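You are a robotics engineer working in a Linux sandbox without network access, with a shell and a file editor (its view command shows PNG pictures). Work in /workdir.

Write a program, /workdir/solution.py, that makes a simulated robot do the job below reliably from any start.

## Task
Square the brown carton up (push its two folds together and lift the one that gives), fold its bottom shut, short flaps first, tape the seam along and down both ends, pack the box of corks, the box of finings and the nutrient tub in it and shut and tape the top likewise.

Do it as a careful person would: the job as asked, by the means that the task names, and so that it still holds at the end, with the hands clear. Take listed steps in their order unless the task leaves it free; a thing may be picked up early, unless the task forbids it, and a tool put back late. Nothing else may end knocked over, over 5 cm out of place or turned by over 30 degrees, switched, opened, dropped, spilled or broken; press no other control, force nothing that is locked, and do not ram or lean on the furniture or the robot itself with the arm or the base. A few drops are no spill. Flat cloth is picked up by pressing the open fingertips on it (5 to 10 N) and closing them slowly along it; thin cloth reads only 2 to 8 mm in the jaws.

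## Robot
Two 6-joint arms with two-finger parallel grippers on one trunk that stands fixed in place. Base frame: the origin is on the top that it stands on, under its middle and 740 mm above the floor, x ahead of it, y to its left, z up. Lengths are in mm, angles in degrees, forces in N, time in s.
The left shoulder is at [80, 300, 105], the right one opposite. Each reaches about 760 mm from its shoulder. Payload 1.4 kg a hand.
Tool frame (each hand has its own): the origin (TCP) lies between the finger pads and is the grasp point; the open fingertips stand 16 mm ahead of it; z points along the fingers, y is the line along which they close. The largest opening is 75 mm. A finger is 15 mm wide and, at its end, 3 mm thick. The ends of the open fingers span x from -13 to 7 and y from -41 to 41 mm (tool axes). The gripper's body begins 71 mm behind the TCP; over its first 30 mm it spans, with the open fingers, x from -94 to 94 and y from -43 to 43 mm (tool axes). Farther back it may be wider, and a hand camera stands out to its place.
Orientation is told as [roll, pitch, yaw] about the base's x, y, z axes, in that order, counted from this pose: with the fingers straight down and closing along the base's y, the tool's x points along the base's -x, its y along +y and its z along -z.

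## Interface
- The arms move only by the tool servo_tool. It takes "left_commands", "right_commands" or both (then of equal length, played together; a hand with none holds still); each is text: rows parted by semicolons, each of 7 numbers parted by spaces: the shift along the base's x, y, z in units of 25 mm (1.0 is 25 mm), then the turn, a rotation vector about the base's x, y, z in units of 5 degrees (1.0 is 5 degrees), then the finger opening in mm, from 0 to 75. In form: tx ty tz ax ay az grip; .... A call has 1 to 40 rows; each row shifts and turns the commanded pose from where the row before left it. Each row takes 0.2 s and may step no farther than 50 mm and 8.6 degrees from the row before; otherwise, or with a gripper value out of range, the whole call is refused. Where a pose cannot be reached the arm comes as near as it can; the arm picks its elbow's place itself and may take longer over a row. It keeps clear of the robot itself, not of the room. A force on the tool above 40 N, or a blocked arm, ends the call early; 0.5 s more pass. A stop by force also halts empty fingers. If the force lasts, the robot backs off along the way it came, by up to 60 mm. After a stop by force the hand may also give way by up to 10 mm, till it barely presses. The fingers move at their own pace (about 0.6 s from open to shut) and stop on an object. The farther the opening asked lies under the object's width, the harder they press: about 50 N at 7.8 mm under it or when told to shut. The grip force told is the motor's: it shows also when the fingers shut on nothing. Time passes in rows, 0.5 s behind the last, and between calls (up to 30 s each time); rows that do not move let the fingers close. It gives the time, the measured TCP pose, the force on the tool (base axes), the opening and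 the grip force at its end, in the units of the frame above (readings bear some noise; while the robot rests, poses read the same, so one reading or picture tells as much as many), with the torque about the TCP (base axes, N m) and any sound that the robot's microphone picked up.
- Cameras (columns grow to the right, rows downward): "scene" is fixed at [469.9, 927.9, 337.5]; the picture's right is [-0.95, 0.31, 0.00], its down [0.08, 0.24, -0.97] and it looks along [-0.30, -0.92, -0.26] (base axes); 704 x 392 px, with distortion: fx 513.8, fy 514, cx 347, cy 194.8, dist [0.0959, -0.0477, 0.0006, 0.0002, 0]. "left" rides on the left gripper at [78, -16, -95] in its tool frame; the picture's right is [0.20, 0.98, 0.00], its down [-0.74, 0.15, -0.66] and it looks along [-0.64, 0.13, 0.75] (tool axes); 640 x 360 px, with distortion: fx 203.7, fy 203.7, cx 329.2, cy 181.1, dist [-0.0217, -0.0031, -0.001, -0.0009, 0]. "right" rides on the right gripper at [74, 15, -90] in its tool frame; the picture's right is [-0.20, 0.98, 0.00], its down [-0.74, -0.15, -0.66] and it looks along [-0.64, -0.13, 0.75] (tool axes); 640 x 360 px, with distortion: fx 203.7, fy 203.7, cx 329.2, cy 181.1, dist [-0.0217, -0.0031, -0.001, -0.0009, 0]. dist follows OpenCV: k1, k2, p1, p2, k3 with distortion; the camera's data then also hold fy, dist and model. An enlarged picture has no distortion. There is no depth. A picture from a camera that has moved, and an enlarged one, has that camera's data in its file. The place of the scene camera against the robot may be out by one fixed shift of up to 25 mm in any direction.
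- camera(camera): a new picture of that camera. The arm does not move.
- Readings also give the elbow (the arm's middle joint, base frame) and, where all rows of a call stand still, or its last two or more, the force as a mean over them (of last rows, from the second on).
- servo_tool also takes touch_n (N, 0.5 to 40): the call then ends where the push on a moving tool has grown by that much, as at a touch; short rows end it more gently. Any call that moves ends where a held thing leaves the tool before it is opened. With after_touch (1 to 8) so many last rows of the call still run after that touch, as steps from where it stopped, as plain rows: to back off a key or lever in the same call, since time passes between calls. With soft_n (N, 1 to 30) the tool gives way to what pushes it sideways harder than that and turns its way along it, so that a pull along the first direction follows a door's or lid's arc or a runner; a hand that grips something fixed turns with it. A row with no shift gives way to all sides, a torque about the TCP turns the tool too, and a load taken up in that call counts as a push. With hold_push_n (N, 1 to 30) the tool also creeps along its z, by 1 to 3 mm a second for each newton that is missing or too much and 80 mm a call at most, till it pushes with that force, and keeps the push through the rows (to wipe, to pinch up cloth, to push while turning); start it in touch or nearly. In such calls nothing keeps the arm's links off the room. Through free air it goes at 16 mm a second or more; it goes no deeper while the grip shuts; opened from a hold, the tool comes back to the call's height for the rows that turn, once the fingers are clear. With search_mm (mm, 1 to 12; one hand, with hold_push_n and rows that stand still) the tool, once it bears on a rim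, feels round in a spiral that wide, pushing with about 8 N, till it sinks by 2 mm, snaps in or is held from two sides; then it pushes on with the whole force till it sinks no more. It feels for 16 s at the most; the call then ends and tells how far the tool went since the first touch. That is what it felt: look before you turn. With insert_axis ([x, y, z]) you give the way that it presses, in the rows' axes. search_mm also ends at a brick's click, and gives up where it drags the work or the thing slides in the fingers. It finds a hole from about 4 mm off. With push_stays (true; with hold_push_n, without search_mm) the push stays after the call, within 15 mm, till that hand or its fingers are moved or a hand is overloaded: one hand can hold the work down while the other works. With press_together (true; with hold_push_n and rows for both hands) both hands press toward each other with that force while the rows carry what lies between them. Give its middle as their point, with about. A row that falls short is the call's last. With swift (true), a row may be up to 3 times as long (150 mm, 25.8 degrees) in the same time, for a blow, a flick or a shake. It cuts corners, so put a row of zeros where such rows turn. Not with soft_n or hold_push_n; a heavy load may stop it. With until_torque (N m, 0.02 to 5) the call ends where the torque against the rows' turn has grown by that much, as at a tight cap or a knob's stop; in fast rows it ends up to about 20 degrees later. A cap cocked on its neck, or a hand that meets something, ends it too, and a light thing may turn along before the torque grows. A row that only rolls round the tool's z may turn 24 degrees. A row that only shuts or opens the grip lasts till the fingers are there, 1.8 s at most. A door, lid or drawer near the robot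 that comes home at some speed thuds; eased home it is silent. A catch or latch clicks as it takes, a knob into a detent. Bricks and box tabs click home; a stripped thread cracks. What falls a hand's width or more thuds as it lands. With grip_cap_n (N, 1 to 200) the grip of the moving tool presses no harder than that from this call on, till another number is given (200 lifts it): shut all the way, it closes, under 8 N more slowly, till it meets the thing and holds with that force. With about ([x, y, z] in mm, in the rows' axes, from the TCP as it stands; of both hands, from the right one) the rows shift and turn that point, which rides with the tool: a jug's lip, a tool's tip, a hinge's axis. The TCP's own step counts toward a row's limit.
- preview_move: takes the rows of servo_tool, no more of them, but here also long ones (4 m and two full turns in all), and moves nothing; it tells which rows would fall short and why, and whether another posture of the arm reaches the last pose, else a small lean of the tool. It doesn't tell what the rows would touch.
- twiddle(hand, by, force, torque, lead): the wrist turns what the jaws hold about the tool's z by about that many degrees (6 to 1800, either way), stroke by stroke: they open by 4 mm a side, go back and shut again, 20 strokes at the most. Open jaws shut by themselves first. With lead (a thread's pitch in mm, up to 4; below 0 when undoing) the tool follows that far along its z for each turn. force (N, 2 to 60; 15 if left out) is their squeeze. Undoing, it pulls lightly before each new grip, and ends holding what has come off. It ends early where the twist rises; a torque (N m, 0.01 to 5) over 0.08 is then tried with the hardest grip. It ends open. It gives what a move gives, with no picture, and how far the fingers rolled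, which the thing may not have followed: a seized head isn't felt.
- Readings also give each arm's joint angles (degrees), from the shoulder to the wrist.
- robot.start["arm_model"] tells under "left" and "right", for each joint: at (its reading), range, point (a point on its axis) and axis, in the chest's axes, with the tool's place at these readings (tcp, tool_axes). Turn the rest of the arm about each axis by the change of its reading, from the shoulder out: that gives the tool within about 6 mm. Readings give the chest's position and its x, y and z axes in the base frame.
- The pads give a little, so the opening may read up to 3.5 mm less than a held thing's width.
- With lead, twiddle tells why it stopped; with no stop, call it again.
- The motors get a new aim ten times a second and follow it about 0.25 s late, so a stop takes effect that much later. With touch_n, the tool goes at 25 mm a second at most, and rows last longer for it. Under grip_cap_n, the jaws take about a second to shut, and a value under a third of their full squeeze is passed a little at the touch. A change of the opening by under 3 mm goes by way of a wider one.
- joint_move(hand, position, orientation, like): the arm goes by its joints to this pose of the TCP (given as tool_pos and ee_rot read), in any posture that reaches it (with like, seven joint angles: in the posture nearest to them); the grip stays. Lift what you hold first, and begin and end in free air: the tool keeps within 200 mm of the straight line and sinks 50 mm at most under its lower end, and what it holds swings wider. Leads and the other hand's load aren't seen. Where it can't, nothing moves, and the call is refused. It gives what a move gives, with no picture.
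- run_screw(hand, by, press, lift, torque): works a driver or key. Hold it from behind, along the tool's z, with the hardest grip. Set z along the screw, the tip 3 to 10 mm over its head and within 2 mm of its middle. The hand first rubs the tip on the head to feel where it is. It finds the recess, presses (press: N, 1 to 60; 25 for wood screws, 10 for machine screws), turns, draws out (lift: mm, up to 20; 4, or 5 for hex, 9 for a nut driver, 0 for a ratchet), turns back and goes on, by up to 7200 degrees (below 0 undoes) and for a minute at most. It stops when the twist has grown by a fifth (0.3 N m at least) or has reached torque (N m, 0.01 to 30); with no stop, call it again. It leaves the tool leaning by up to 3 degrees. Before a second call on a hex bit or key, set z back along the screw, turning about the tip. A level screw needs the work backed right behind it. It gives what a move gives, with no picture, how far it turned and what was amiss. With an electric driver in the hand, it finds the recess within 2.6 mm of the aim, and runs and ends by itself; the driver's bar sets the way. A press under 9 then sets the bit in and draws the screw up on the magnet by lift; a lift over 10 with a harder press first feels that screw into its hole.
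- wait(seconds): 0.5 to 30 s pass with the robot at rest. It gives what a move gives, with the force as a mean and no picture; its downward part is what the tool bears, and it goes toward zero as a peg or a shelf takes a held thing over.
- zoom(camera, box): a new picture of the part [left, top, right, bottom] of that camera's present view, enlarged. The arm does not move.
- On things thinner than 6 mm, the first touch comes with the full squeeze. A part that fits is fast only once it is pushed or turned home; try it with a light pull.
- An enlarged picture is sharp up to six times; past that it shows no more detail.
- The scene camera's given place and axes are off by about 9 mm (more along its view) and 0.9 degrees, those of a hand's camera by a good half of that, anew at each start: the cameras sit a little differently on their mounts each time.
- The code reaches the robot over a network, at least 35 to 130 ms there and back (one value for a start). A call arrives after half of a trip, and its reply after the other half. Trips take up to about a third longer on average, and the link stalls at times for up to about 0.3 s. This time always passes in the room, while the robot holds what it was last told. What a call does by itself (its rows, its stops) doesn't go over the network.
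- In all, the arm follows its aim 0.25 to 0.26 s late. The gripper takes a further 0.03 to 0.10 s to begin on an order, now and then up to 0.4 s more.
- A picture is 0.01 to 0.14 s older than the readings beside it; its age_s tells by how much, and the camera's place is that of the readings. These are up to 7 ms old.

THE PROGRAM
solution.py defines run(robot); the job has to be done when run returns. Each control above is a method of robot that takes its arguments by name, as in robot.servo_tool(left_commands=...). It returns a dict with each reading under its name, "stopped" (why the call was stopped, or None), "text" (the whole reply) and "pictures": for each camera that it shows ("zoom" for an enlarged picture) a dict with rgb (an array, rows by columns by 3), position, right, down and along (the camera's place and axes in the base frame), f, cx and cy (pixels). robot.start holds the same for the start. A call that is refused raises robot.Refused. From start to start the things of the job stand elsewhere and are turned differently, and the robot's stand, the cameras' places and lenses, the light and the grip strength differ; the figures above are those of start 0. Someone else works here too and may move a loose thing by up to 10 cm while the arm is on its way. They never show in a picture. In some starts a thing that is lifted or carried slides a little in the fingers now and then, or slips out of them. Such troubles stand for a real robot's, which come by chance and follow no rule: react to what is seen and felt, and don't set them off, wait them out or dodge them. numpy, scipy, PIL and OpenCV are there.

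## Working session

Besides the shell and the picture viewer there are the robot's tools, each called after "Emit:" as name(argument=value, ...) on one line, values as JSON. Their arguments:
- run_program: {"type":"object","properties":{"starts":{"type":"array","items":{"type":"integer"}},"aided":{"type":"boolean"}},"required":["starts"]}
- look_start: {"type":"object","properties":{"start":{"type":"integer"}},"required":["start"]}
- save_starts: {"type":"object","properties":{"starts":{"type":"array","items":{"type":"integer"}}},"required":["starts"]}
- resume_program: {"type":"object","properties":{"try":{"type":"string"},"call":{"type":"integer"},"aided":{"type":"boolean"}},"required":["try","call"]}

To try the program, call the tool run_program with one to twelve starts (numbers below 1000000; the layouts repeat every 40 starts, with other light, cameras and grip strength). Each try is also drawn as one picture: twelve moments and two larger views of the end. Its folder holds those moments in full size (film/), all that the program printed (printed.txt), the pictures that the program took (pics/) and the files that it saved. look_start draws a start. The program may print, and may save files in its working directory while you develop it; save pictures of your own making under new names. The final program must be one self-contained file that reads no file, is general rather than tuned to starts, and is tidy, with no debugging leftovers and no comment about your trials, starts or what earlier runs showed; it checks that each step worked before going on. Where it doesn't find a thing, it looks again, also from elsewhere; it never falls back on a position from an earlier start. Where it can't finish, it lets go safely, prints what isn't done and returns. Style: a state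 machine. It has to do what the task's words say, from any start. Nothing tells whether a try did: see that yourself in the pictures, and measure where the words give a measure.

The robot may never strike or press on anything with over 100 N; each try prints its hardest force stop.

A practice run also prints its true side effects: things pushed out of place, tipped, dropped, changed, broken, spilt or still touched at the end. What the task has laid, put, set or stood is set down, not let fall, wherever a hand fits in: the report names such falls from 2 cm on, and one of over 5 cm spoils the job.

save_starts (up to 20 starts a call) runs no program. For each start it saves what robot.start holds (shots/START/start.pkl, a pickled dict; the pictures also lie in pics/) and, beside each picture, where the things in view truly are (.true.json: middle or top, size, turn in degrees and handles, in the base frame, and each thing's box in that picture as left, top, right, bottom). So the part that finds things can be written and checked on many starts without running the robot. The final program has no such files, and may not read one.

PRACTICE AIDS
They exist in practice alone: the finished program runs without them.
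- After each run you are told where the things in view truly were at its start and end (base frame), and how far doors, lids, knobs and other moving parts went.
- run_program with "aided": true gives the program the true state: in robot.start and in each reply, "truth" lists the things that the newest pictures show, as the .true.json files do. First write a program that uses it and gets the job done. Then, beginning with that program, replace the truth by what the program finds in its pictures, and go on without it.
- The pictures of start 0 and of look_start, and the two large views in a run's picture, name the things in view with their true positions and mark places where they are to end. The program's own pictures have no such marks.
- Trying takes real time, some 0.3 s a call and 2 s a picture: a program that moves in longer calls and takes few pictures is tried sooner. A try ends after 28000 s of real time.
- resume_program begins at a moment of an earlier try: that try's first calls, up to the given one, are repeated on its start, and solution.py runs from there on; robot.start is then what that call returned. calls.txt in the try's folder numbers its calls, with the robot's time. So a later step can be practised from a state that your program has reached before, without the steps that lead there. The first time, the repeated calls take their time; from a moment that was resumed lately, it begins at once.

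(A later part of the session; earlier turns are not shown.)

```bash
cd /workdir && sed -n 1,430p p/5_job.py
```

```text
# --------------------------------------------------------------------------------------------
# The job
# --------------------------------------------------------------------------------------------

SURVEY_POSTURES = {
    'left': [(40, -5, 10, 70, -25, -60), (48, -29, 24, 58, -56, -103), (55, 5, 0, 75, -45, -100),
             (13, -19, 6, 81, -50, -108), (2, -35, 38, 53, -40, -96), (-7, -34, 38, 69, -45, -93),
             (-6, -21, 13, 85, -44, -87), (0, 6, 3, 65, -49, -105), (-40, 4, -4, 72, -26, -107),
             (-36, -2, 11, 51, -18, -101), (-35, -6, 26, 36, -62, -72), (-21, -4, 5, 83, -46, -22),
             (-69, 27, -28, 78, 58, 80), (-55, 8, 10, 70, 53, 106), (-67, -26, 14, 82, 26, 106),
             (-19, -18, 8, 68, 41, 107), (15, -10, 15, 70, 35, 95)],
    'right': [(-20, 0, 10, 60, 15, 30), (-30, 0, 5, 78, 42, 90), (-11, -7, 17, 74, 39, 85),
              (11, -31, 30, 64, 36, 92), (9, -2, 22, 39, 60, 85), (20, -5, 5, 52, 29, 111),
              (19, 40, -53, 80, 69, 87), (28, 10, 4, 67, 39, 81), (28, -11, 11, 77, 45, 95),
              (21, -3, 7, 73, 24, 73), (37, 13, -20, 82, 10, 73), (35, -2, -11, 83, 41, 54),
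              (50, 19, -16, 80, 24, 24), (42, -21, -2, 80, -4, -81), (65, 9, 8, 65, -51, -98),
              (52, -31, 29, 63, -47, -99)]}
EYES = {'left': (vec(160, 220, 370), vec(370, 250, 330)),
        'right': (vec(150, -150, 360), vec(370, -230, 330))}
END_EYES = {'left': (vec(330, 250, 360), vec(560, 290, 250)),
            'right': (vec(330, -230, 350), vec(70, -150, 280))}
OTHER_END_EYES = {'left': (vec(600, 220, 200), vec(70, 170, 260)),
                  'right': (vec(600, -130, 220), vec(260, -120, 380))}
FAR_EYES = {'left': (vec(400, 150, 340), vec(540, 170, 270))}
SIDE_EYES = {'left': (vec(420, 360, 270), vec(330, 560, 280), vec(200, 480, 320)),
             'right': (vec(420, -330, 260), vec(420, -150, 290), vec(210, -140, 330))}
RESTS = {'left': Goal(vec(300, 330, 220), tool(0, 55), 75),
         'right': Goal(vec(300, -300, 220), tool(0, 55), 75)}

# Where the carton is put for each step, so that both hands can reach it.
SQUARING = Frame((347, -28, BOARD_TOP), 23)
CROSSWISE = Frame((328, -8, STILTS_RIM), -75)
LENGTHWISE = Frame((329, 52, STILTS_RIM), 10)
PACKING = Frame((322, 45, UPRIGHT_RIM), 10)

# The work needs the room between these two lines for itself.
WORK_RIGHT, WORK_LEFT = -290, 425

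GUN_BALLS = [(80, -23, -7, 58), (150, 15, -7, 32), (182, 32, -7, 28), (-40, 0, -7, 20), (-95, 0, -7, 20)]
GUN_MASS, GUN_HANDLE = .37, 22
FOLDING = (0, 10, 20, 30, 40, 50, 60, 75, 88)

# Ways into the carton as (x, y, height, tilt); the last point is where the thing is set down.
# They leave the far end empty, where the short flap has to be bent right over.
BERTHS = {'end': [(-50, -5, 210, 0), (-55, 0, 160, 0), (-70, -5, 125, 0), (-76, -12, 90, 0)],
          'left': [(-15, -5, 200, 15), (-12, 15, 165, 18), (-5, 20, 135, 22), (10, 24, 110, 26),
                   (10, 26, 85, 26), (2, 26, 0, 26)],
          'middle': [(-15, -5, 200, 0), (-12, 0, 150, 0), (12, -8, 115, 0), (14, -12, 80, 0),
                     (2, -12, 0, 0)],
          'right': [(-15, 0, 200, -8), (-12, -10, 165, -14), (0, -18, 135, -18), (14, -22, 110, -22),
                    (14, -24, 80, -22), (4, -24, 0, -22)]}

STEPS = ('squaring the carton up', 'folding the bottom shut', 'taping the bottom',
         *(f'packing the {name}' for name in ITEMS), 'folding the top shut', 'taping the top',
         'putting the tape gun back')
MOST_STATES, MOST_TROUBLES, MOST_TAPINGS = 170, 14, 3

Grasp = namedtuple('Grasp', 'merit goal width')


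class Roller:
    """Steers the roller of the held tape gun in the frame of the shut carton's top."""

    def __init__(self, body, top):
        self.body, self.arm, self.top = body, body.left, top
        self.trim = ZERO

    def goal(self, place, lean, force=ZERO):
        R = self.top.R @ rot_y(lean) @ tool(-90, 0)
        return Goal(self.top(*place) - R @ self.arm.contact, R, None, self.top.along(*force))

    def where(self):
        return self.top.local(self.arm.where(self.arm.contact))

    def to(self, x, z, lean, push=0, press=0, within=8):
        """Goes to a point of the seam's plane, and makes up for drag where it exerts no force."""
        free = vec(abs(push) < 1.5, 1, press < 1.5)
        for _ in range(4):
            self.body.go(left=self.goal(vec(x, 0, z) + self.trim, lean, vec(push, 0, -press)), step=5)
            miss = vec(x, 0, z) - self.where()
            self.trim = np.clip(self.trim + .6 * miss * free, -20, 20)
            if np.abs(miss * free).max() < within:
                break
        if np.abs(miss).max() > 25:
            raise Trouble('the roller of the tape gun does not follow the carton')
        return self.where()

    def ease(self, x, z, lean, press=0):
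        """Takes the force off, and with it what has been added to make up for drag."""
        self.trim = self.trim * (0, 1, 0)
        self.body.go(left=self.goal(vec(x, 0, z) + self.trim, lean, -press * UP), step=5)

    def find_wall(self, expected, touch):
        """Shifts the frame after a carton that has been felt off its place."""
        self.top = Frame(self.top(touch[0] - expected, 0, 0), self.top.yaw)


class Job:
    """A state machine: each state is a method that does its step and returns the next state."""

    def __init__(self, robot):
        self.body = Body(robot)
        self.left, self.right = self.body.arms
        self.to_do, self.troubles, self.alarmed = list(STEPS), 0, False
        self.survey_views, self.board = [], None
        self.items, self.in_hand, self.packed = {}, None, {}
        self.gun = self.gun_home = self.gun_place = self.gun_in_hand = self.roller = None
        self.carton = self.destination = None
        self.least_fold, self.bends, self.tapings = 84, 0, 0

    def run(self):
        state = self.survey
        for _ in range(MOST_STATES):
            state = self.enter(state)
            if not state or self.troubles > MOST_TROUBLES:
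                break
        self.finish()

    def enter(self, state):
        try:
            return state()
        except Trouble as trouble:
            print(f'{state.__name__}: {trouble}')
            self.troubles += 1
            return {self.survey: self.survey, self.take_gun: self.seek_gun}.get(state, self.recover)

    def tick_off(self, step):
        self.to_do = [other for other in self.to_do if other != step]

    def finish(self):
        for arm in self.body.arms:
            with contextlib.suppress(Trouble):
                self.free_hand(arm)
        print('Not done: ' + ', '.join(self.to_do) if self.to_do else 'The job is done.')

    # ---- Knowing where things are ----

    @property
    def frame(self):
        return self.carton.frame

    @property
    def upper_side(self):
        return 'top' if self.carton.upright else 'bottom'

    def note_item(self, name, box):
        self.items[name] = self.body.obstacles[name] = box

    def note_gun(self, gun):
        self.gun = gun
        self.body.obstacles[GUN] = Box(gun.origin, vec(308, 126, 58), gun.R)

    def note_carton(self, carton, destination=None):
        """While the carton is being moved, it may be at either end of its way."""
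        self.carton, self.destination = carton, destination or carton
        self.body.obstacles.update({CARTON: carton.room(), 'destination': self.destination.room()})

    def inspect(self, target, arms, eyes=EYES):
        """Pictures of a place from several sides; after each trouble the sides differ a little."""
        chance, views = np.random.default_rng(self.troubles), []
        for places in zip(*(eyes[arm.name] for arm in arms)):
            for arm, eye in zip(arms, places):
                with contextlib.suppress(Trouble):
                    self.body.face(arm, eye + chance.normal(0, min(25, 6 * self.troubles), 3), target)
            views += self.body.pictures(*arms)
        return views

    def roam(self, arm):
        """Pictures from all over the table."""
        body, views = self.body, []
        chance = np.random.default_rng(self.troubles)
        for q in SURVEY_POSTURES[arm.name]:
            q = vec(*q) + chance.uniform(-6, 6, 6) * (1, 0, 0, 0, 1, 1) * bool(self.troubles)
            with contextlib.suppress(Trouble):
                if not body.obstacles or body.clearance(arm, q)[0] > 25:
                    body.move(arm, Goal(*arm.pose(q), 75))
                    views += body.pictures(arm)
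        return views

    def seek(self, find, arm, views):
        """Finds a thing in some pictures, or else in more from elsewhere."""
        with contextlib.suppress(Trouble):
            return find(views)
        return find(views + self.roam(arm))

    def locate_carton(self, arms, eyes=EYES):
        frames = {self.frame, self.destination.frame}
        room = self.destination.room()
        views = self.inspect(room.centre if self.destination.lies else self.destination.frame(0, 0, -30), arms, eyes)
        self.note_carton(self.seek(partial(find_carton, frames=frames), self.left, views))
        return views

    def locate_gun(self):
        views = self.inspect(self.gun_place.origin, [self.left], SIDE_EYES)
        self.note_gun(self.seek(find_gun, self.left, views))

    def look_inside(self):
        return self.inspect(self.frame(-10, 0, -70), [self.right], {'right': [self.frame(-20, -15, 240)]})

    def confirm(self, in_place, name):
        """Ends a step whose last look before touching is amiss, unless the thing was just sought."""
        self.alarmed = not in_place and not self.alarmed
        if self.alarmed:
            raise Trouble(f'the {name} does not seem to be where it was')
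        return in_place

    def approach_carton(self, left, right):
        for arm, goal in ((self.right, right), (self.left, left)):
            self.body.move(arm, goal)
        self.confirm(carton_stays(self.body.pictures(*self.body.arms), self.carton), CARTON)

    def expect_arrival(self, arms, within, what):
        if any(norm(arm.where(arm.contact) - arm.p - arm.R @ arm.contact) > within for arm in arms):
            raise Trouble(what)

    def survey(self):
        views = self.survey_views = self.survey_views[-33:] + self.roam(self.left) + self.roam(self.right)
        if not calibrate(self.body.arms, views):
            raise Trouble('the pictures of the two hands do not agree')
        self.board = find_board(views)
        self.note_carton(find_flat(views))
        for name in ITEMS:
            self.note_item(name, find_item(views, name, [self.board]))
        self.note_gun(find_gun(views))
        x, y, z = self.gun.origin
        aside = min(WORK_LEFT, self.board.points()[:, 1].max() - 38)
        self.gun_home, self.gun_place = self.gun, Frame((x, max(y, aside), z), self.gun.yaw)
        return self.make_room

    # ---- Getting out of trouble ----

    def free_hand(self, arm):
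        """Takes a hand away from what it touches, and sets down what it holds."""
        body = self.body
        if arm.held and arm.width < (GUN_HANDLE if arm is self.left else self.in_hand[1].size.min()) - 8:
            arm.let_go()
        pinches = not arm.held and arm.grip == 0 and arm.width > 1
        here = Goal(*arm.pose(), min(75, arm.width + 25) if pinches else None)
        body.go_one(arm, here, hold=2)
        if body.clearance(arm, arm.q)[0] < 10:
            back = UP if arm.held else unit(UP - 2 * here.R[:, 2])
            body.go_one(arm, arm.leaning(here.p + (130 if arm.held else 75) * back, here.R), step=12)
        if arm.held and arm is self.left:
            self.lay_gun()
        elif arm.held:
            self.set_aside()
        arm.let_go()
        body.move(arm, RESTS[arm.name])

    def recover(self):
        self.body.wait(1)
        for arm in self.body.arms:
            self.free_hand(arm)
        return self.seek_all

    def seek_gun(self):
        self.body.wait(1)
        self.free_hand(self.left)
        self.locate_gun()
        return self.check_shut

    def seek_all(self):
        self.locate_carton(self.body.arms)
        self.locate_gun()
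        views = self.inspect(vec(310, -230, 30), [self.right], SIDE_EYES) if self.items else []
        floors = [self.board]
        if self.items and self.carton.upright:
            views += self.look_inside()
            floors.append(Box(self.frame(0, 0, FLOOR / 2 - UPRIGHT_RIM), vec(LENGTH, WIDTH, FLOOR), self.frame.R))
        for name in list(self.items):
            self.note_item(name, self.seek(partial(find_item, name=name, floors=floors), self.right, views))
            if self.carton.upright and self.carton.room().distance(self.items[name].centre) < -10:
                self.note_packed(name, 'end' if self.frame.local(self.items[name].centre)[0] < -45 else 'middle')
        return self.make_room

    # ---- Handling the three things ----

    def best_grasp(self, name, packing=False):
        """The way to take a thing from above that keeps farthest from its neighbours."""
        arm, box = self.right, self.items[name]
        upright = np.abs(box.R[2]).argmax()
        down = -box.R[:, upright] * np.sign(box.R[2, upright])
        across, along = sorted((k for k in range(3) if k != upright), key=lambda k: box.size[k])
        width, reach = box.size[across], max(0, box.size[along] / 2 - 26)
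        round_top = name == TUB and upright == 2
        rise = 6 if name == TUB and not round_top else box.size[upright] / 2 - 5
        level = np.c_[np.cross(box.R[:, across], down), box.R[:, across], down]
        arm.grip = min(75, width + 22)
        grasps = []
        for turn, lean, sway, offset in itertools.product(
                range(0, 360, 15 if round_top else 180),
                (0,) if packing else (0, -12, 12, -24, 24, -34, 34),
                (0,) if packing or round_top else (0, -9, 9),
                (reach,) if packing else {0, reach, -reach}):
            R = level @ rot_z(turn)
            goal = Goal(box.centre - R @ (offset, 0, rise), R @ rot_y(lean) @ rot_x(sway), arm.grip)
            q, margin = arm.joints_for(goal.p, goal.R)
            if margin > 4:
                gap = self.body.clearance(arm, q, (name,), table=False)[0]
                merit = (min(gap, 14) + .3 * min(margin, 12) - .15 * abs(lean) - .6 * abs(sway)
                         - .1 * abs(offset) - .01 * abs(q[5]))
                grasps.append(Grasp(merit, goal, width))
        return max(grasps, key=lambda grasp: grasp.merit, default=Grasp(-np.inf, None, width))

    def pick(self, name, packing=False):
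        """Lifts a thing with the right hand. Returns how it lies in the tool frame."""
        body, arm = self.body, self.right
        before, grasp = self.items[name], self.best_grasp(name, packing)
        if grasp.goal is None:
            raise Trouble(f'the {name} is out of reach')
        body.move(arm, arm.above(grasp.goal._replace(grip=75), 70))
        match = fit_item(body.pictures(arm), name, before, (8, 8, 1, 2, 2, 6))
        in_place = match.score > .38 and norm(match.pose.centre - before.centre) < 20
        box = match.pose if self.confirm(in_place, name) else before
        turn = box.R @ before.R.T
        goal = Goal(box.centre + turn @ (grasp.goal.p - before.centre), turn @ grasp.goal.R, grasp.goal.grip)
        body.go(right=arm.above(goal, 32), step=12)
        body.settle(arm)
        body.go(right=goal, step=8)
        self.expect_arrival([arm], 14, f'the fingers do not get round the {name}')
        p, R = arm.pose()
        body.go(right=Goal(grip=0), grip_cap_n=20)
        if abs(arm.width - grasp.width + 1) > 7:
            raise Trouble(f'the {name} is not in the fingers')
        held = Box((box.centre - p) @ R * (1, 0, 1), box.size, goal.R.T @ box.R)
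        del body.obstacles[name]
        self.in_hand = name, held
        arm.held = [(*centre, grasp.width / 2 + 6) for centre in
                    held._replace(size=np.maximum(box.size - grasp.width, 0)).points()]
        body.go(right=arm.above(goal._replace(grip=0), 85), step=15)
        return held

    def parking_goal(self, name, held):
        """Where to set a held thing down: flat, in a row to the right of the working area."""
        arm = self.right
        axes = self.items[name].R
        upright = np.abs(axes[2]).argmax()
        up = axes[:, upright] * np.sign(axes[2, upright])
        axes = Rotation.align_vectors([UP], [up])[0].as_matrix() @ axes
        long = axes[:, max((k for k in range(3) if k != upright), key=lambda k: held.size[k])]
        others = [box for other, box in self.items.items() if other != name]
        board_end = self.board.points()[:, 1].min()
        for y, x in itertools.product(np.arange(WORK_RIGHT - 32, min(WORK_RIGHT - 55, board_end - 65), -10),
                                      range(215, 450, 5)):
            options = []
            for turn in range(0, 360, 30 if name == TUB else 180):
                box = Box(vec(x, y, held.size[upright] / 2 - 2), held.size, rot_z(turn - bearing(long)) @ axes)
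                edge = self.board._replace(size=self.board.size + 900 * UP).distance(box.points(3))
                if edge.max() < -8:
                    box = box._replace(centre=box.centre + BOARD_TOP * UP)
                elif edge.min() < 8:
                    continue
                if any(other.distance(box.points(5)).min() < 20 for other in others):
                    continue
                R = box.R @ held.R.T
                goal = Goal(box.centre - R @ held.centre, R)
                q, margin = arm.joints_for(goal.p, R)
                if margin > 6 and self.body.clearance(arm, q, table=False)[0] > 10:
                    options.append((norm(q - arm.q), goal, box))
            if options:
                return min(options, key=lambda option: option[0])[1:]
        raise Trouble(f'there is no room to set the {name} aside')

    def set_aside(self):
        body, arm = self.body, self.right
        goal, box = self.parking_goal(*self.in_hand)
        body.move(arm, arm.above(goal, 85))
        body.go(right=[arm.above(goal, 20), goal], step=10, hold=1)
        body.go(right=Goal(grip=min(75, arm.width + 16)))
        arm.let_go()
        self.note_item(self.in_hand[0], box)
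        body.go(right=arm.above(goal, 70), step=15)

    def make_room(self):
        in_the_way = [name for name, box in self.items.items() if box.centre[1] > WORK_RIGHT - 15
                      or box.points()[:, 1].max() > WORK_RIGHT + 15]
        if in_the_way:
            self.pick(max(in_the_way, key=lambda name: min(8, self.best_grasp(name).merit)))
            self.set_aside()
            return self.make_room
        return self.check_carton if self.gun.near(self.gun_place, 25, 12) else self.shift_gun

    # ---- Handling the tape gun ----

    def measure_gun(self):
        """The gun may slide in the fingers, so the place of its roller is taken from a picture."""
        origin, R = self.gun_in_hand = fit_held_gun(self.body.pictures(self.left), self.left)
        self.left.contact = origin + R @ GUN_ROLLER

    def fetch_gun(self):
        body, arm = self.body, self.left
        body.move(arm, arm.above(Goal(self.gun(*GUN_GRASP), tool(self.gun.yaw + 180, 90), 75), 110))
        score, (x, y, yaw) = fit_level(SHAPES[GUN], body.pictures(arm), self.gun, 16)
        if self.confirm(score > .42, GUN):
            self.note_gun(Frame((x, y, GUN_HEIGHT), yaw))
        goal = Goal(self.gun(*GUN_GRASP), tool(self.gun.yaw + 180, 90), 56)
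        body.go(left=arm.above(goal, 45), step=15)
        body.settle(arm)
        body.go(left=goal, step=10)
        body.go(left=Goal(grip=0))
        if abs(arm.width - GUN_HANDLE) > 6:
            raise Trouble('the tape gun is not in the fingers')
        arm.mass, arm.mass_centre, arm.held = GUN_MASS, vec(50, 0, 0), GUN_BALLS
        self.gun_in_hand = (self.gun.origin - goal.p) @ goal.R, goal.R.T @ self.gun.R
        del body.obstacles[GUN]
        body.go(left=arm.above(goal._replace(grip=0), 100), step=15)
        self.measure_gun()

    def lay_gun(self):
        body, arm = self.body, self.left
        R = self.gun_place.R @ self.gun_in_hand[1].T
        goal = Goal(self.gun_place.origin - R @ self.gun_in_hand[0], R)
        body.move(arm, arm.above(goal, 80))
        body.go(left=goal, step=10, hold=1)
        arm.let_go()
        body.go(left=goal)
        body.go(left=Goal(grip=56))
        self.note_gun(self.gun_place)
        body.go(left=arm.above(goal, 100))

    def shift_gun(self):
        self.fetch_gun()
        self.lay_gun()
        self.locate_gun()
        return self.make_room

    # ---- Choosing the next step from what the carton looks like ----

    def check_carton(self):
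        self.locate_carton(self.body.arms)
```

```bash
cd /workdir && sed -n 431,850p p/5_job.py
```

```text
        frame, opening, flaps = self.carton
        if opening < 10 and not frame.near(SQUARING, 14, 4):
            return self.drag
        if opening < 78:
            return self.square_up
        self.tick_off('squaring the carton up')
        if self.carton.lies:
            return self.stand_up
        if min(flaps.left, flaps.right) > 68:
            return self.check_tape
        if max(flaps.left, flaps.right) > 30:
            return self.fold_longs
        if self.carton.upright:
            place, state = PACKING, self.pack if self.items else self.fold_top_shorts
        elif min(flaps.near, flaps.far) < self.least_fold:
            place, state = CROSSWISE, self.fold_bottom_shorts
        else:
            place, state = LENGTHWISE, self.fold_longs
        if frame.near(place, 22, 8):
            return state
        self.note_carton(self.carton, self.carton._replace(frame=place))
        return self.slide_carton

    # ---- Squaring the carton up ----

    def drag(self):
        """Slides the flat carton toward its place under a fingertip of each hand."""
        body, start = self.body, self.frame
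        turn = np.clip(wrap(SQUARING.yaw - start.yaw), -50, 50)
        middle, end = Frame(start(0, WIDTH / 2, 0), start.yaw), Frame(SQUARING(0, WIDTH / 2, 0), start.yaw + turn)
        across = rot_z(-start.yaw - turn / 2) @ (0, 1, 0)
        spot = across * min(145, 95 / max(abs(across[0]), .1))

        def place(share, side):
            return middle.toward(end, share)(*spot * side)

        def hands(share, height=0, press=0, pull=0, extra=(ZERO, ZERO)):
            return [arm.leaning(place(share, arm.side) + more + (9 + height) * UP, tool(-25 * arm.side, 85),
                                FINGERTIP, 0,
                                pull * unit(place(share + .01, arm.side) - place(share, arm.side)) - press * UP)
                    for arm, more in zip(body.arms, extra)]

        self.approach_carton(*hands(0, 50))
        self.note_carton(self.carton, self.carton.at(*end(0, -WIDTH / 2, 0)[:2], end.yaw))
        body.go_both([hands(0), hands(0, 0, 6)], step=15)
        grips = [arm.where() - place(0, arm.side) for arm in body.arms]
        body.go_both([hands(share, 0, 6, 2.5) for share in (.1, .25, .5, .75, 1)], step=14, hold=1)
        lags = [(place(1, arm.side) + grip - arm.where()) * (1, 1, 0) for arm, grip in zip(body.arms, grips)]
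        body.go(*hands(1, 0, 6, 2.5, np.clip(lags, -25, 25)), step=8, hold=1)
        rests = [(arm.where() - place(1, arm.side)) * (1, 1, 0) for arm in body.arms]
        body.go_both([hands(1, height, extra=rests) for height in (0, 15, 70)], step=14)
        return self.check_carton

    def square_up(self):
        """Pushes the folds together, lifts the one that gives, and bends it past square."""
        body, (carton, opening, _) = self.body, self.carton
        stop = tool(min(carton.yaw + 90, 102), 31, 90)

        def pusher(angle, force=0, gap=0, rise=0):
            y, z = 121 + WIDTH * cos(angle) + 2 * sin(angle) + gap, 142 * sin(angle) - 4 + rise
            pitch = np.interp(angle, (45, 65, 90), (58, 50, 45))
            return tip(carton(0, y, z), tool(carton.yaw - 90, pitch), 60, carton.along(0, -force, 0))

        def hands(angle, force):
            return pusher(angle, force), tip(carton(0, -116, 0), stop, 0, carton.along(0, .9 * force, -3))

        self.approach_carton(pusher(opening, 0, 7, 50), tip(carton(0, -130, 50), stop, 0))
        self.note_carton(self.carton, self.carton._replace(opening=87))
        body.go(pusher(opening, 0, 8, 2), tip(carton(0, -125, -1), stop), step=12, hold=1)
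        for angle, force in ((2, 3), (2.5, 10), (3, 17), (4.5, 23), (7, 25), (12, 24), (18, 18), (28, 11),
                             (45, 6)):
            if angle > opening - 1:
                body.go(*hands(angle, force if opening < 10 else 5), step=6)
        self.expect_arrival(body.arms, 35, 'the carton does not open')
        body.go_both([hands(angle, 3) for angle in (max(65, opening), 90, 115, 133)], step=10)
        body.wait(5)
        body.go(left=[pusher(angle) for angle in (115, 100, 85, 70)],
                right=[tip(carton(0, -116, 0), stop)] * 3 + [tip(carton(0, -145, 40), stop)], step=15)
        return self.check_carton

    def pinch_flap(self, goal):
        self.body.settle(self.left)
        self.body.go(left=goal, step=12, hold=1)
        self.body.go(left=Goal(grip=0))
        if not 1 < self.left.width < 9:
            raise Trouble('the flap is not in the fingers')

    def stand_up(self):
        """Takes the tube by its upper bottom flap and stands it on its top flaps."""
        body, arm, (carton, opening, _) = self.body, self.left, self.carton
        p = carton(112, 32 + WIDTH * cos(opening), WIDTH * sin(opening) + 6)
        for slant in range(55, 71, 5):
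            R = tool(carton.yaw + 180 + slant, 0, -90)
            if abs(arm.inverse(p, R)[4]) < 72:
                break
        self.approach_carton(Goal(p + carton.along(42, 10, 0), R, 44), RESTS['right'])
        self.pinch_flap(Goal(p, R))
        self.note_carton(self.carton, Carton(CROSSWISE, 90, OPEN))
        end, way = CROSSWISE(-32, -77, 62), []
        for share in np.linspace(0, 1, 10):
            place, tilt = p + (end - p) * share, 90 * share
            place[2] = BOARD_TOP + 8 + 239 * sin(tilt) + (p[2] - BOARD_TOP) * cos(tilt)
            yaw = carton.yaw + wrap(CROSSWISE.yaw + 90 - carton.yaw) * share
            way.append(Goal(place, rot_z(yaw) @ rot_y(-tilt) @ carton.R.T @ R))
        arm.mass = .09
        body.go(left=way, step=15, turn_step=5)
        arm.let_go()
        body.go(left=Goal(end), step=5)
        body.go(left=Goal(grip=44))
        body.go(left=Goal(CROSSWISE(-60, -77, 108), tool(CROSSWISE.yaw, 18)))
        return self.check_carton

    def slide_carton(self):
        """Turns and slides the standing carton by a long flap."""
        body, start, end = self.body, self.frame, self.destination.frame
        self.approach_carton(Goal(start(-50, 77, 110), tool(start.yaw, 22), 50), RESTS['right'])
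        self.pinch_flap(Goal(start(-20, 77, 60), tool(start.yaw, 30)))
        frames = [start.toward(end, share) for share in np.linspace(0, 1, 9)]
        body.go(left=[Goal(frame(-20, 77, 62), tool(frame.yaw, 30)) for frame in frames],
                step=12, turn_step=4, hold=1)
        body.go(left=Goal(grip=40))
        body.go(left=Goal(end(-40, 77, 105), tool(end.yaw, 18)))
        return self.check_carton

    # ---- Folding the flaps ----

    def fold_bottom_shorts(self):
        """Bends both short flaps so far in that they spring back to level."""
        body, carton = self.body, self.frame

        def hands(x, z, pitch):
            return (tip(carton(-x, 0, z), tool(carton.yaw + 10, pitch), 0),
                    tip(carton(x, 0, z), tool(carton.yaw + 155, pitch), 0))

        self.approach_carton(*hands(140, 62, 40))
        body.go_both([hands(*point) for point in (
            (118, 60, 40), (100, 56, 42), (80, 45, 45), (65, 20, 48), (62, -5, 50), (66, -28, 55),
            (82, -48, 62), (103 + 6 * min(self.bends, 3), -50, 66))], step=10)
        body.wait(10)
        body.go_both([hands(66, -20, 55), hands(90, 50, 42), hands(150, 70, 35)], step=15)
        self.bends += 1
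        self.least_fold = 85 - self.bends
        return self.check_carton

    def on_far_flap(self, angle, force, gap=0, radius=55):
        """The goal that has the left hand pull the far flap when that is folded by an angle."""
        carton, out = self.frame, vec(cos(angle), 0, sin(angle))
        place = vec(LENGTH / 2 - radius * sin(angle), 10, radius * cos(angle)) + (10 + gap) * out
        return self.left.leaning(carton(*place), tool(carton.yaw - 12, 68), FINGERTIP, 0,
                                 -force * carton.along(*out))

    def fold_top_shorts(self):
        """The things inside keep the near flap from being bent over, so the right hand stays on it."""
        body, carton = self.body, self.frame

        def on_near_flap(angle, force, gap=0):
            out = vec(-cos(angle), 0, sin(angle))
            place = vec(42 * sin(angle) - LENGTH / 2, -22, 42 * cos(angle)) + (8 + gap) * out
            return tip(carton(*place), tool(carton.yaw + 25, 30), 0, -force * carton.along(*out))

        self.approach_carton(self.on_far_flap(0, 0, 12, 100), on_near_flap(0, 0, 20))
        body.go(left=self.on_far_flap(0, 0, 22), step=12)
        flaps, self.bends = self.carton.flaps, 0
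        for angle in (0, 10, 20, 35, 50, 65, 80, 95, 110):
            far, near = (np.clip(1 + .2 * (angle - rest), 0, 4) for rest in (flaps.far, flaps.near))
            body.go(self.on_far_flap(angle, far), on_near_flap(angle, 1.2 * near), step=8, hold=1)
        self.right.contact = vec(7, 0, -20)
        body.go(right=Goal(force=-15 * UP))
        return self.bend_far_flap

    def bend_far_flap(self):
        body, hook = self.body, self.on_far_flap
        if self.bends:
            body.move(self.left, hook(90, 0, 90))
            body.go(left=[hook(80, 0, 20), hook(90, 2), hook(110, 4)], step=10)
        body.go(left=[hook(angle, 4 + self.bends) for angle in (125, 140, 153)], step=5, hold=1)
        body.wait(8)
        body.go(left=[hook(125, 2), hook(95, 0), hook(90, 0, 30), hook(90, 0, 90)], step=15)
        self.bends += 1
        self.locate_carton([self.left], FAR_EYES)
        return self.bend_far_flap if self.carton.flaps.far < 84 and self.bends < 3 else self.fold_longs

    def on_long_flap(self, arm, x, angle, force=None, gap=0, radius=64):
        """The goal that has a hand push the long flap on its side when that is folded by an angle."""
        carton, rest = self.frame, np.clip(getattr(self.carton.flaps, arm.name) - 5, 0, 75)
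        if force is None:
            force = np.clip(1 + .3 * (angle - rest), 0, 4 + .04 * angle)
        angle = max(angle, rest)
        y = WIDTH / 2 - radius * sin(angle) + (4 + gap) * cos(angle)
        z = radius * cos(angle) + (8 + gap) * sin(angle)
        push = -force * carton.along(0, arm.side * cos(angle), sin(angle))
        if arm is self.left:
            return tip(carton(x, y + 3, z), tool(carton.yaw - 58, 21), 0, push)
        return tip(carton(x, -y - 26, z), tool(carton.yaw + 45, 33), 60, push)

    def fold_longs(self):
        return self.fold_top_longs if self.carton.upright else self.fold_bottom_longs

    def fold_bottom_longs(self):
        body, left, right = self.body, self.left, self.right

        def hands(angle, force=None, gap=0):
            return (self.on_long_flap(left, 30, angle, force, gap),
                    self.on_long_flap(right, 55, angle, force, gap))

        self.approach_carton(*hands(0, 0, 25))
        right.contact = vec(0, 31, 12)
        self.least_fold = 180       # should the long flaps catch, the short ones are bent again
        body.go_both([hands(angle) for angle in FOLDING[:5]], step=4)
        self.expect_arrival(body.arms, 22, 'the long flaps catch on the short ones')
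        body.go_both([hands(angle) for angle in FOLDING[5:]] + [hands(90, 9)], step=4, hold=1)
        body.wait(3)
        body.go(left=tip(self.frame(15, 45, 8), left.R, 0, -9 * UP), step=8, hold=1)
        return self.hold_shut

    def fold_top_longs(self):
        """The left flap goes first and holds the near one down; each hand steadies the carton in turn."""
        body, left, right, carton = self.body, self.left, self.right, self.frame
        body.move(left, self.on_long_flap(left, -25, 0, 0, 25))
        body.go(left=[self.on_long_flap(left, -25, angle, radius=64 - .15 * angle) for angle in FOLDING]
                + [self.on_long_flap(left, -25, 90, 10, radius=50)], step=4, hold=1)
        self.expect_arrival([left], 25, 'the left flap does not go down')
        body.wait(1.5)
        if right.force.any():
            body.go(right=[Goal(), tip(carton(-80, -22, 25), right.R), tip(carton(-135, -40, 40), right.R)],
                    step=12)
        right.contact = vec(0, 31, 12)
        body.move(right, self.on_long_flap(right, -3, 0, 0, 25))
        pushes = [self.on_long_flap(right, -3, angle) for angle in FOLDING] + [self.on_long_flap(right, -3, 90, 9)]
        body.go([Goal(force=goal.force * (-1, -1, 0) - 8 * UP) for goal in pushes], pushes, step=4, hold=1)
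        body.wait(5)
        return self.hold_shut

    def hold_shut(self):
        """The open right hand takes over both long flaps, and the left hand leaves."""
        body, left, right, carton = self.body, self.left, self.right, self.frame
        self.expect_arrival(body.arms, 25, 'the long flaps do not go down')
        right.contact = PAD
        R, x = tool(carton.yaw + 62, 35), carton.local(left.where())[0]
        body.go(right=[tip(carton(60, -45, 18), right.R), tip(carton(64, 0, 22), R, 75, -2 * UP),
                       tip(carton(64, 0, 8), R, 75, -4 * UP), tip(carton(64, 0, 8), R, 75, -13 * UP)],
                step=8, hold=1)
        body.go(left=[Goal(), tip(carton(x, 45, 25), left.R), tip(carton(x, 130, 50), left.R)], step=12)
        self.note_carton(self.carton._replace(flaps=SHUT))
        return self.check_shut

    def check_shut(self):
        self.locate_carton([self.left])
        if min(self.carton.flaps.left, self.carton.flaps.right) < 68:
            raise Trouble('a long flap has sprung up again')
        self.note_carton(self.carton._replace(flaps=SHUT))
        self.tick_off(f'folding the {self.upper_side} shut')
        return self.take_gun

    # ---- Taping ----

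    def take_gun(self):
        self.fetch_gun()
        self.roller = Roller(self.body, Frame(self.frame(0, 0, 3), self.frame.yaw))
        self.body.move(self.left, self.roller.goal(vec(-150, 0, 40), 20))
        return self.tape_near_end

    def tape_near_end(self):
        body, roller = self.body, self.roller
        body.go(right=Goal(force=-19 * UP))
        body.go(left=roller.goal(vec(-144, 0, -50), 20), step=12)
        self.measure_gun()
        roller.to(-140, -56, 20, within=4)
        roller.to(-128, -56, 20)
        roller.to(-123, -56, 20, push=3)
        for z in (-56, -43, -29, -16):
            roller.to(-122, z, 20, push=6)
        self.measure_gun()
        roller.find_wall(-123, roller.to(-122, -12, 20, push=2))
        roller.to(-123, -2, 20, push=1.5)
        roller.to(-122, 11, 20, within=4)
        roller.to(-113, 15, 20, within=5)
        roller.to(-104, 15, 20, within=5)
        return self.tape_seam

    def tape_seam(self):
        """Once the roller bears on the seam, the right hand moves over to the carton's edge."""
        body, roller, top = self.body, self.roller, self.roller.top
        roller.to(-103, 9, 20, press=3)
        roller.to(-100, 9, 20, press=7)
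        roller.to(-88, 9, 20, press=8)
        roller.to(-76, 9, 20, press=8)
        roller.ease(-72, 9, 16, press=4)
        lifted, beside = tool(top.yaw + 62, 28), tool(top.yaw + 80, 28)
        body.go(right=[tip(top(64, 0, 3), lifted), tip(top(70, -10, 25), lifted)], step=8, hold=2)
        body.go(right=[tip(top(50, -55, 25), beside, 60), tip(top(30, -58, 2), beside),
                       tip(top(30, -58, 0), beside, 60, -14 * UP)], step=10, hold=2)
        for x in range(-58, 100, 25):
            roller.to(x, 9, 20 + .2 * max(x, 0), press=8, within=12)
        self.measure_gun()
        roller.to(100, 9, 46, press=7, within=6)
        roller.ease(106, 12, 52)
        return self.tape_far_end

    def tape_far_end(self):
        """Rolls the tape down the far end, and tips the gun till its blade cuts."""
        body, roller = self.body, self.roller
        body.go(right=Goal(force=-20 * UP))
        roller.to(122, 11, 56, within=6)
        roller.to(131, 1, 56, within=5)
        roller.to(129, -12, 56, within=4)
        roller.find_wall(123, roller.to(123, -12, 56, push=-3))
        for z in (-13, -27, -41, -54, -64):
            roller.to(122, z, 56, push=-7.5)
        body.last_sound = ''
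        for lean in (48, 42, 36):
            roller.to(122, -62, lean, push=-7, within=14)
            if body.last_sound == 'snap':
                break
        roller.ease(126, -62, lean)
        body.go(left=[roller.goal(vec(153, 0, -50), lean), roller.goal(vec(156, 20, 38), 22)], step=12)
        self.tapings += 1
        return self.return_gun

    def return_gun(self):
        top, R = self.roller.top, self.right.R
        self.body.go(right=[Goal(), tip(top(30, -58, 25), R), tip(top(10, -150, 40), R)], step=12)
        if self.carton.upright:
            self.gun_place = self.gun_home
        self.measure_gun()
        self.lay_gun()
        return self.check_tape

    def check_tape(self):
        views = self.locate_carton(self.body.arms, END_EYES)
        bare = bare_spots(views, self.frame)
        if bare:
            bare = bare_spots(views + self.locate_carton(self.body.arms, OTHER_END_EYES), self.frame)
        if not bare:
            self.tick_off(f'taping the {self.upper_side}')
        elif self.tapings < MOST_TAPINGS:
            print(f'The {self.upper_side} lacks tape at {bare} spots.')
            return self.fold_longs
        elif bare > 3:
            return None
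        self.note_carton(self.carton._replace(flaps=SHUT))
        return self.check_gun if self.carton.upright else self.turn_over

    def check_gun(self):
        self.locate_gun()
        if not self.gun.near(self.gun_home, 25, 12):
            return self.shift_gun
        self.tick_off('putting the tape gun back')
        return None

    # ---- Turning over and packing ----

    def turn_over(self):
        """Lifts the carton between the hands; the right one rolls it over, the left is the pivot."""
        body = self.body
        start = Frame(self.frame(0, 0, -55), self.frame.yaw)
        aloft, end = Frame((335, 40, 205), -8), Frame(PACKING(8, 0, -45), PACKING.yaw)

        def hands(frame, roll, force=7, gap=0, rise=0, heading=0, pitch=0):
            slope = 30 + pitch / 5
            return (tip(frame(0, 79 + gap + 7 * sin(slope), rise), tool(-75, slope), 0,
                        frame.along(0, -force, 0)),
                    tip(frame(0, -79 - gap - 26 * sin(pitch), rise), tool(frame.yaw + 90 + heading, pitch, roll),
                        50, frame.along(0, force, 0)))

        askew = dict(heading=-17, pitch=6)
        self.approach_carton(*hands(start, -90, 0, 25, **askew))
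        self.note_carton(self.carton, Carton(PACKING, 90, OPEN))
        self.tapings = 0
        body.go_both([hands(start, -90, 0, **askew), hands(start, -90, **askew)], step=8, hold=1)
        self.expect_arrival(body.arms, 20, 'the carton is not between the hands')
        body.go_both([hands(start, -90, rise=20, **askew), hands(aloft, -90)], step=10, turn_step=4, hold=1)
        body.go_both([hands(aloft, roll) for roll in range(-60, 91, 30)], hold=1)
        body.go_both([hands(Frame(end(5, 0, 50), 2), 90, pitch=20), hands(end, 90, pitch=26)], step=10, hold=1)
        body.go_both([hands(end, 90, 0, pitch=26), hands(end, 90, 0, 30, 20, -10, 26)], step=10)
        return self.check_carton

    def note_packed(self, name, berth):
        self.packed[name] = berth
        del self.items[name]
        self.body.obstacles.pop(name, None)
        self.tick_off(f'packing the {name}')

    def pack(self):
        body, arm, carton = self.body, self.right, self.frame
        tub_lies = TUB in self.items and abs(self.items[TUB].R[2, 2]) < .7
        name = next(name for name in ((FININGS, CORKS, TUB) if tub_lies else (TUB, CORKS, FININGS))
                    if name in self.items)
        body.move(self.left, RESTS['left'])
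        held = self.pick(name, packing=True)
        berth = ('left' if name == CORKS else 'end' if 'end' not in self.packed.values()
                 else 'middle' if arm.width < 42 else 'right')
        depth, forward = held.points()[:, 2].max(), held.points()[:, 0].max() if name != TUB else 25
        way = [arm.leaning(carton(-35, 0, FLAP + 35 + depth - held.centre[2]), tool(carton.yaw, 90), held.centre)]
        for x, y, z, tilt in BERTHS[berth]:
            lowest = FLOOR + 1 + depth * cos(tilt) + arm.width / 2 * abs(sin(tilt))
            place = carton(max(x, forward - 103), y, max(z, lowest) - UPRIGHT_RIM)
            way.append(arm.leaning(place, carton.R @ rot_x(tilt) @ tool(0, 90)))
        body.move(arm, way[0])
        self.confirm(carton_stays(body.pictures(*body.arms), self.carton), CARTON)
        body.go(right=way[1:], step=15, turn_step=4, hold=1)
        self.expect_arrival([arm], 28, f'the {name} does not go down into the carton')
        body.go(right=Goal(grip=min(75, arm.width + (20 if berth == 'left' else 13))))
        arm.let_go()
        body.go(right=way[-2::-1], step=20, turn_step=5)
        if name not in contents(self.look_inside(), carton):
            raise Trouble(f'the {name} is not to be seen in the carton')
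        self.note_packed(name, berth)
        return self.pack if self.items else self.check_carton


def run(robot):
    Job(robot).run()
```

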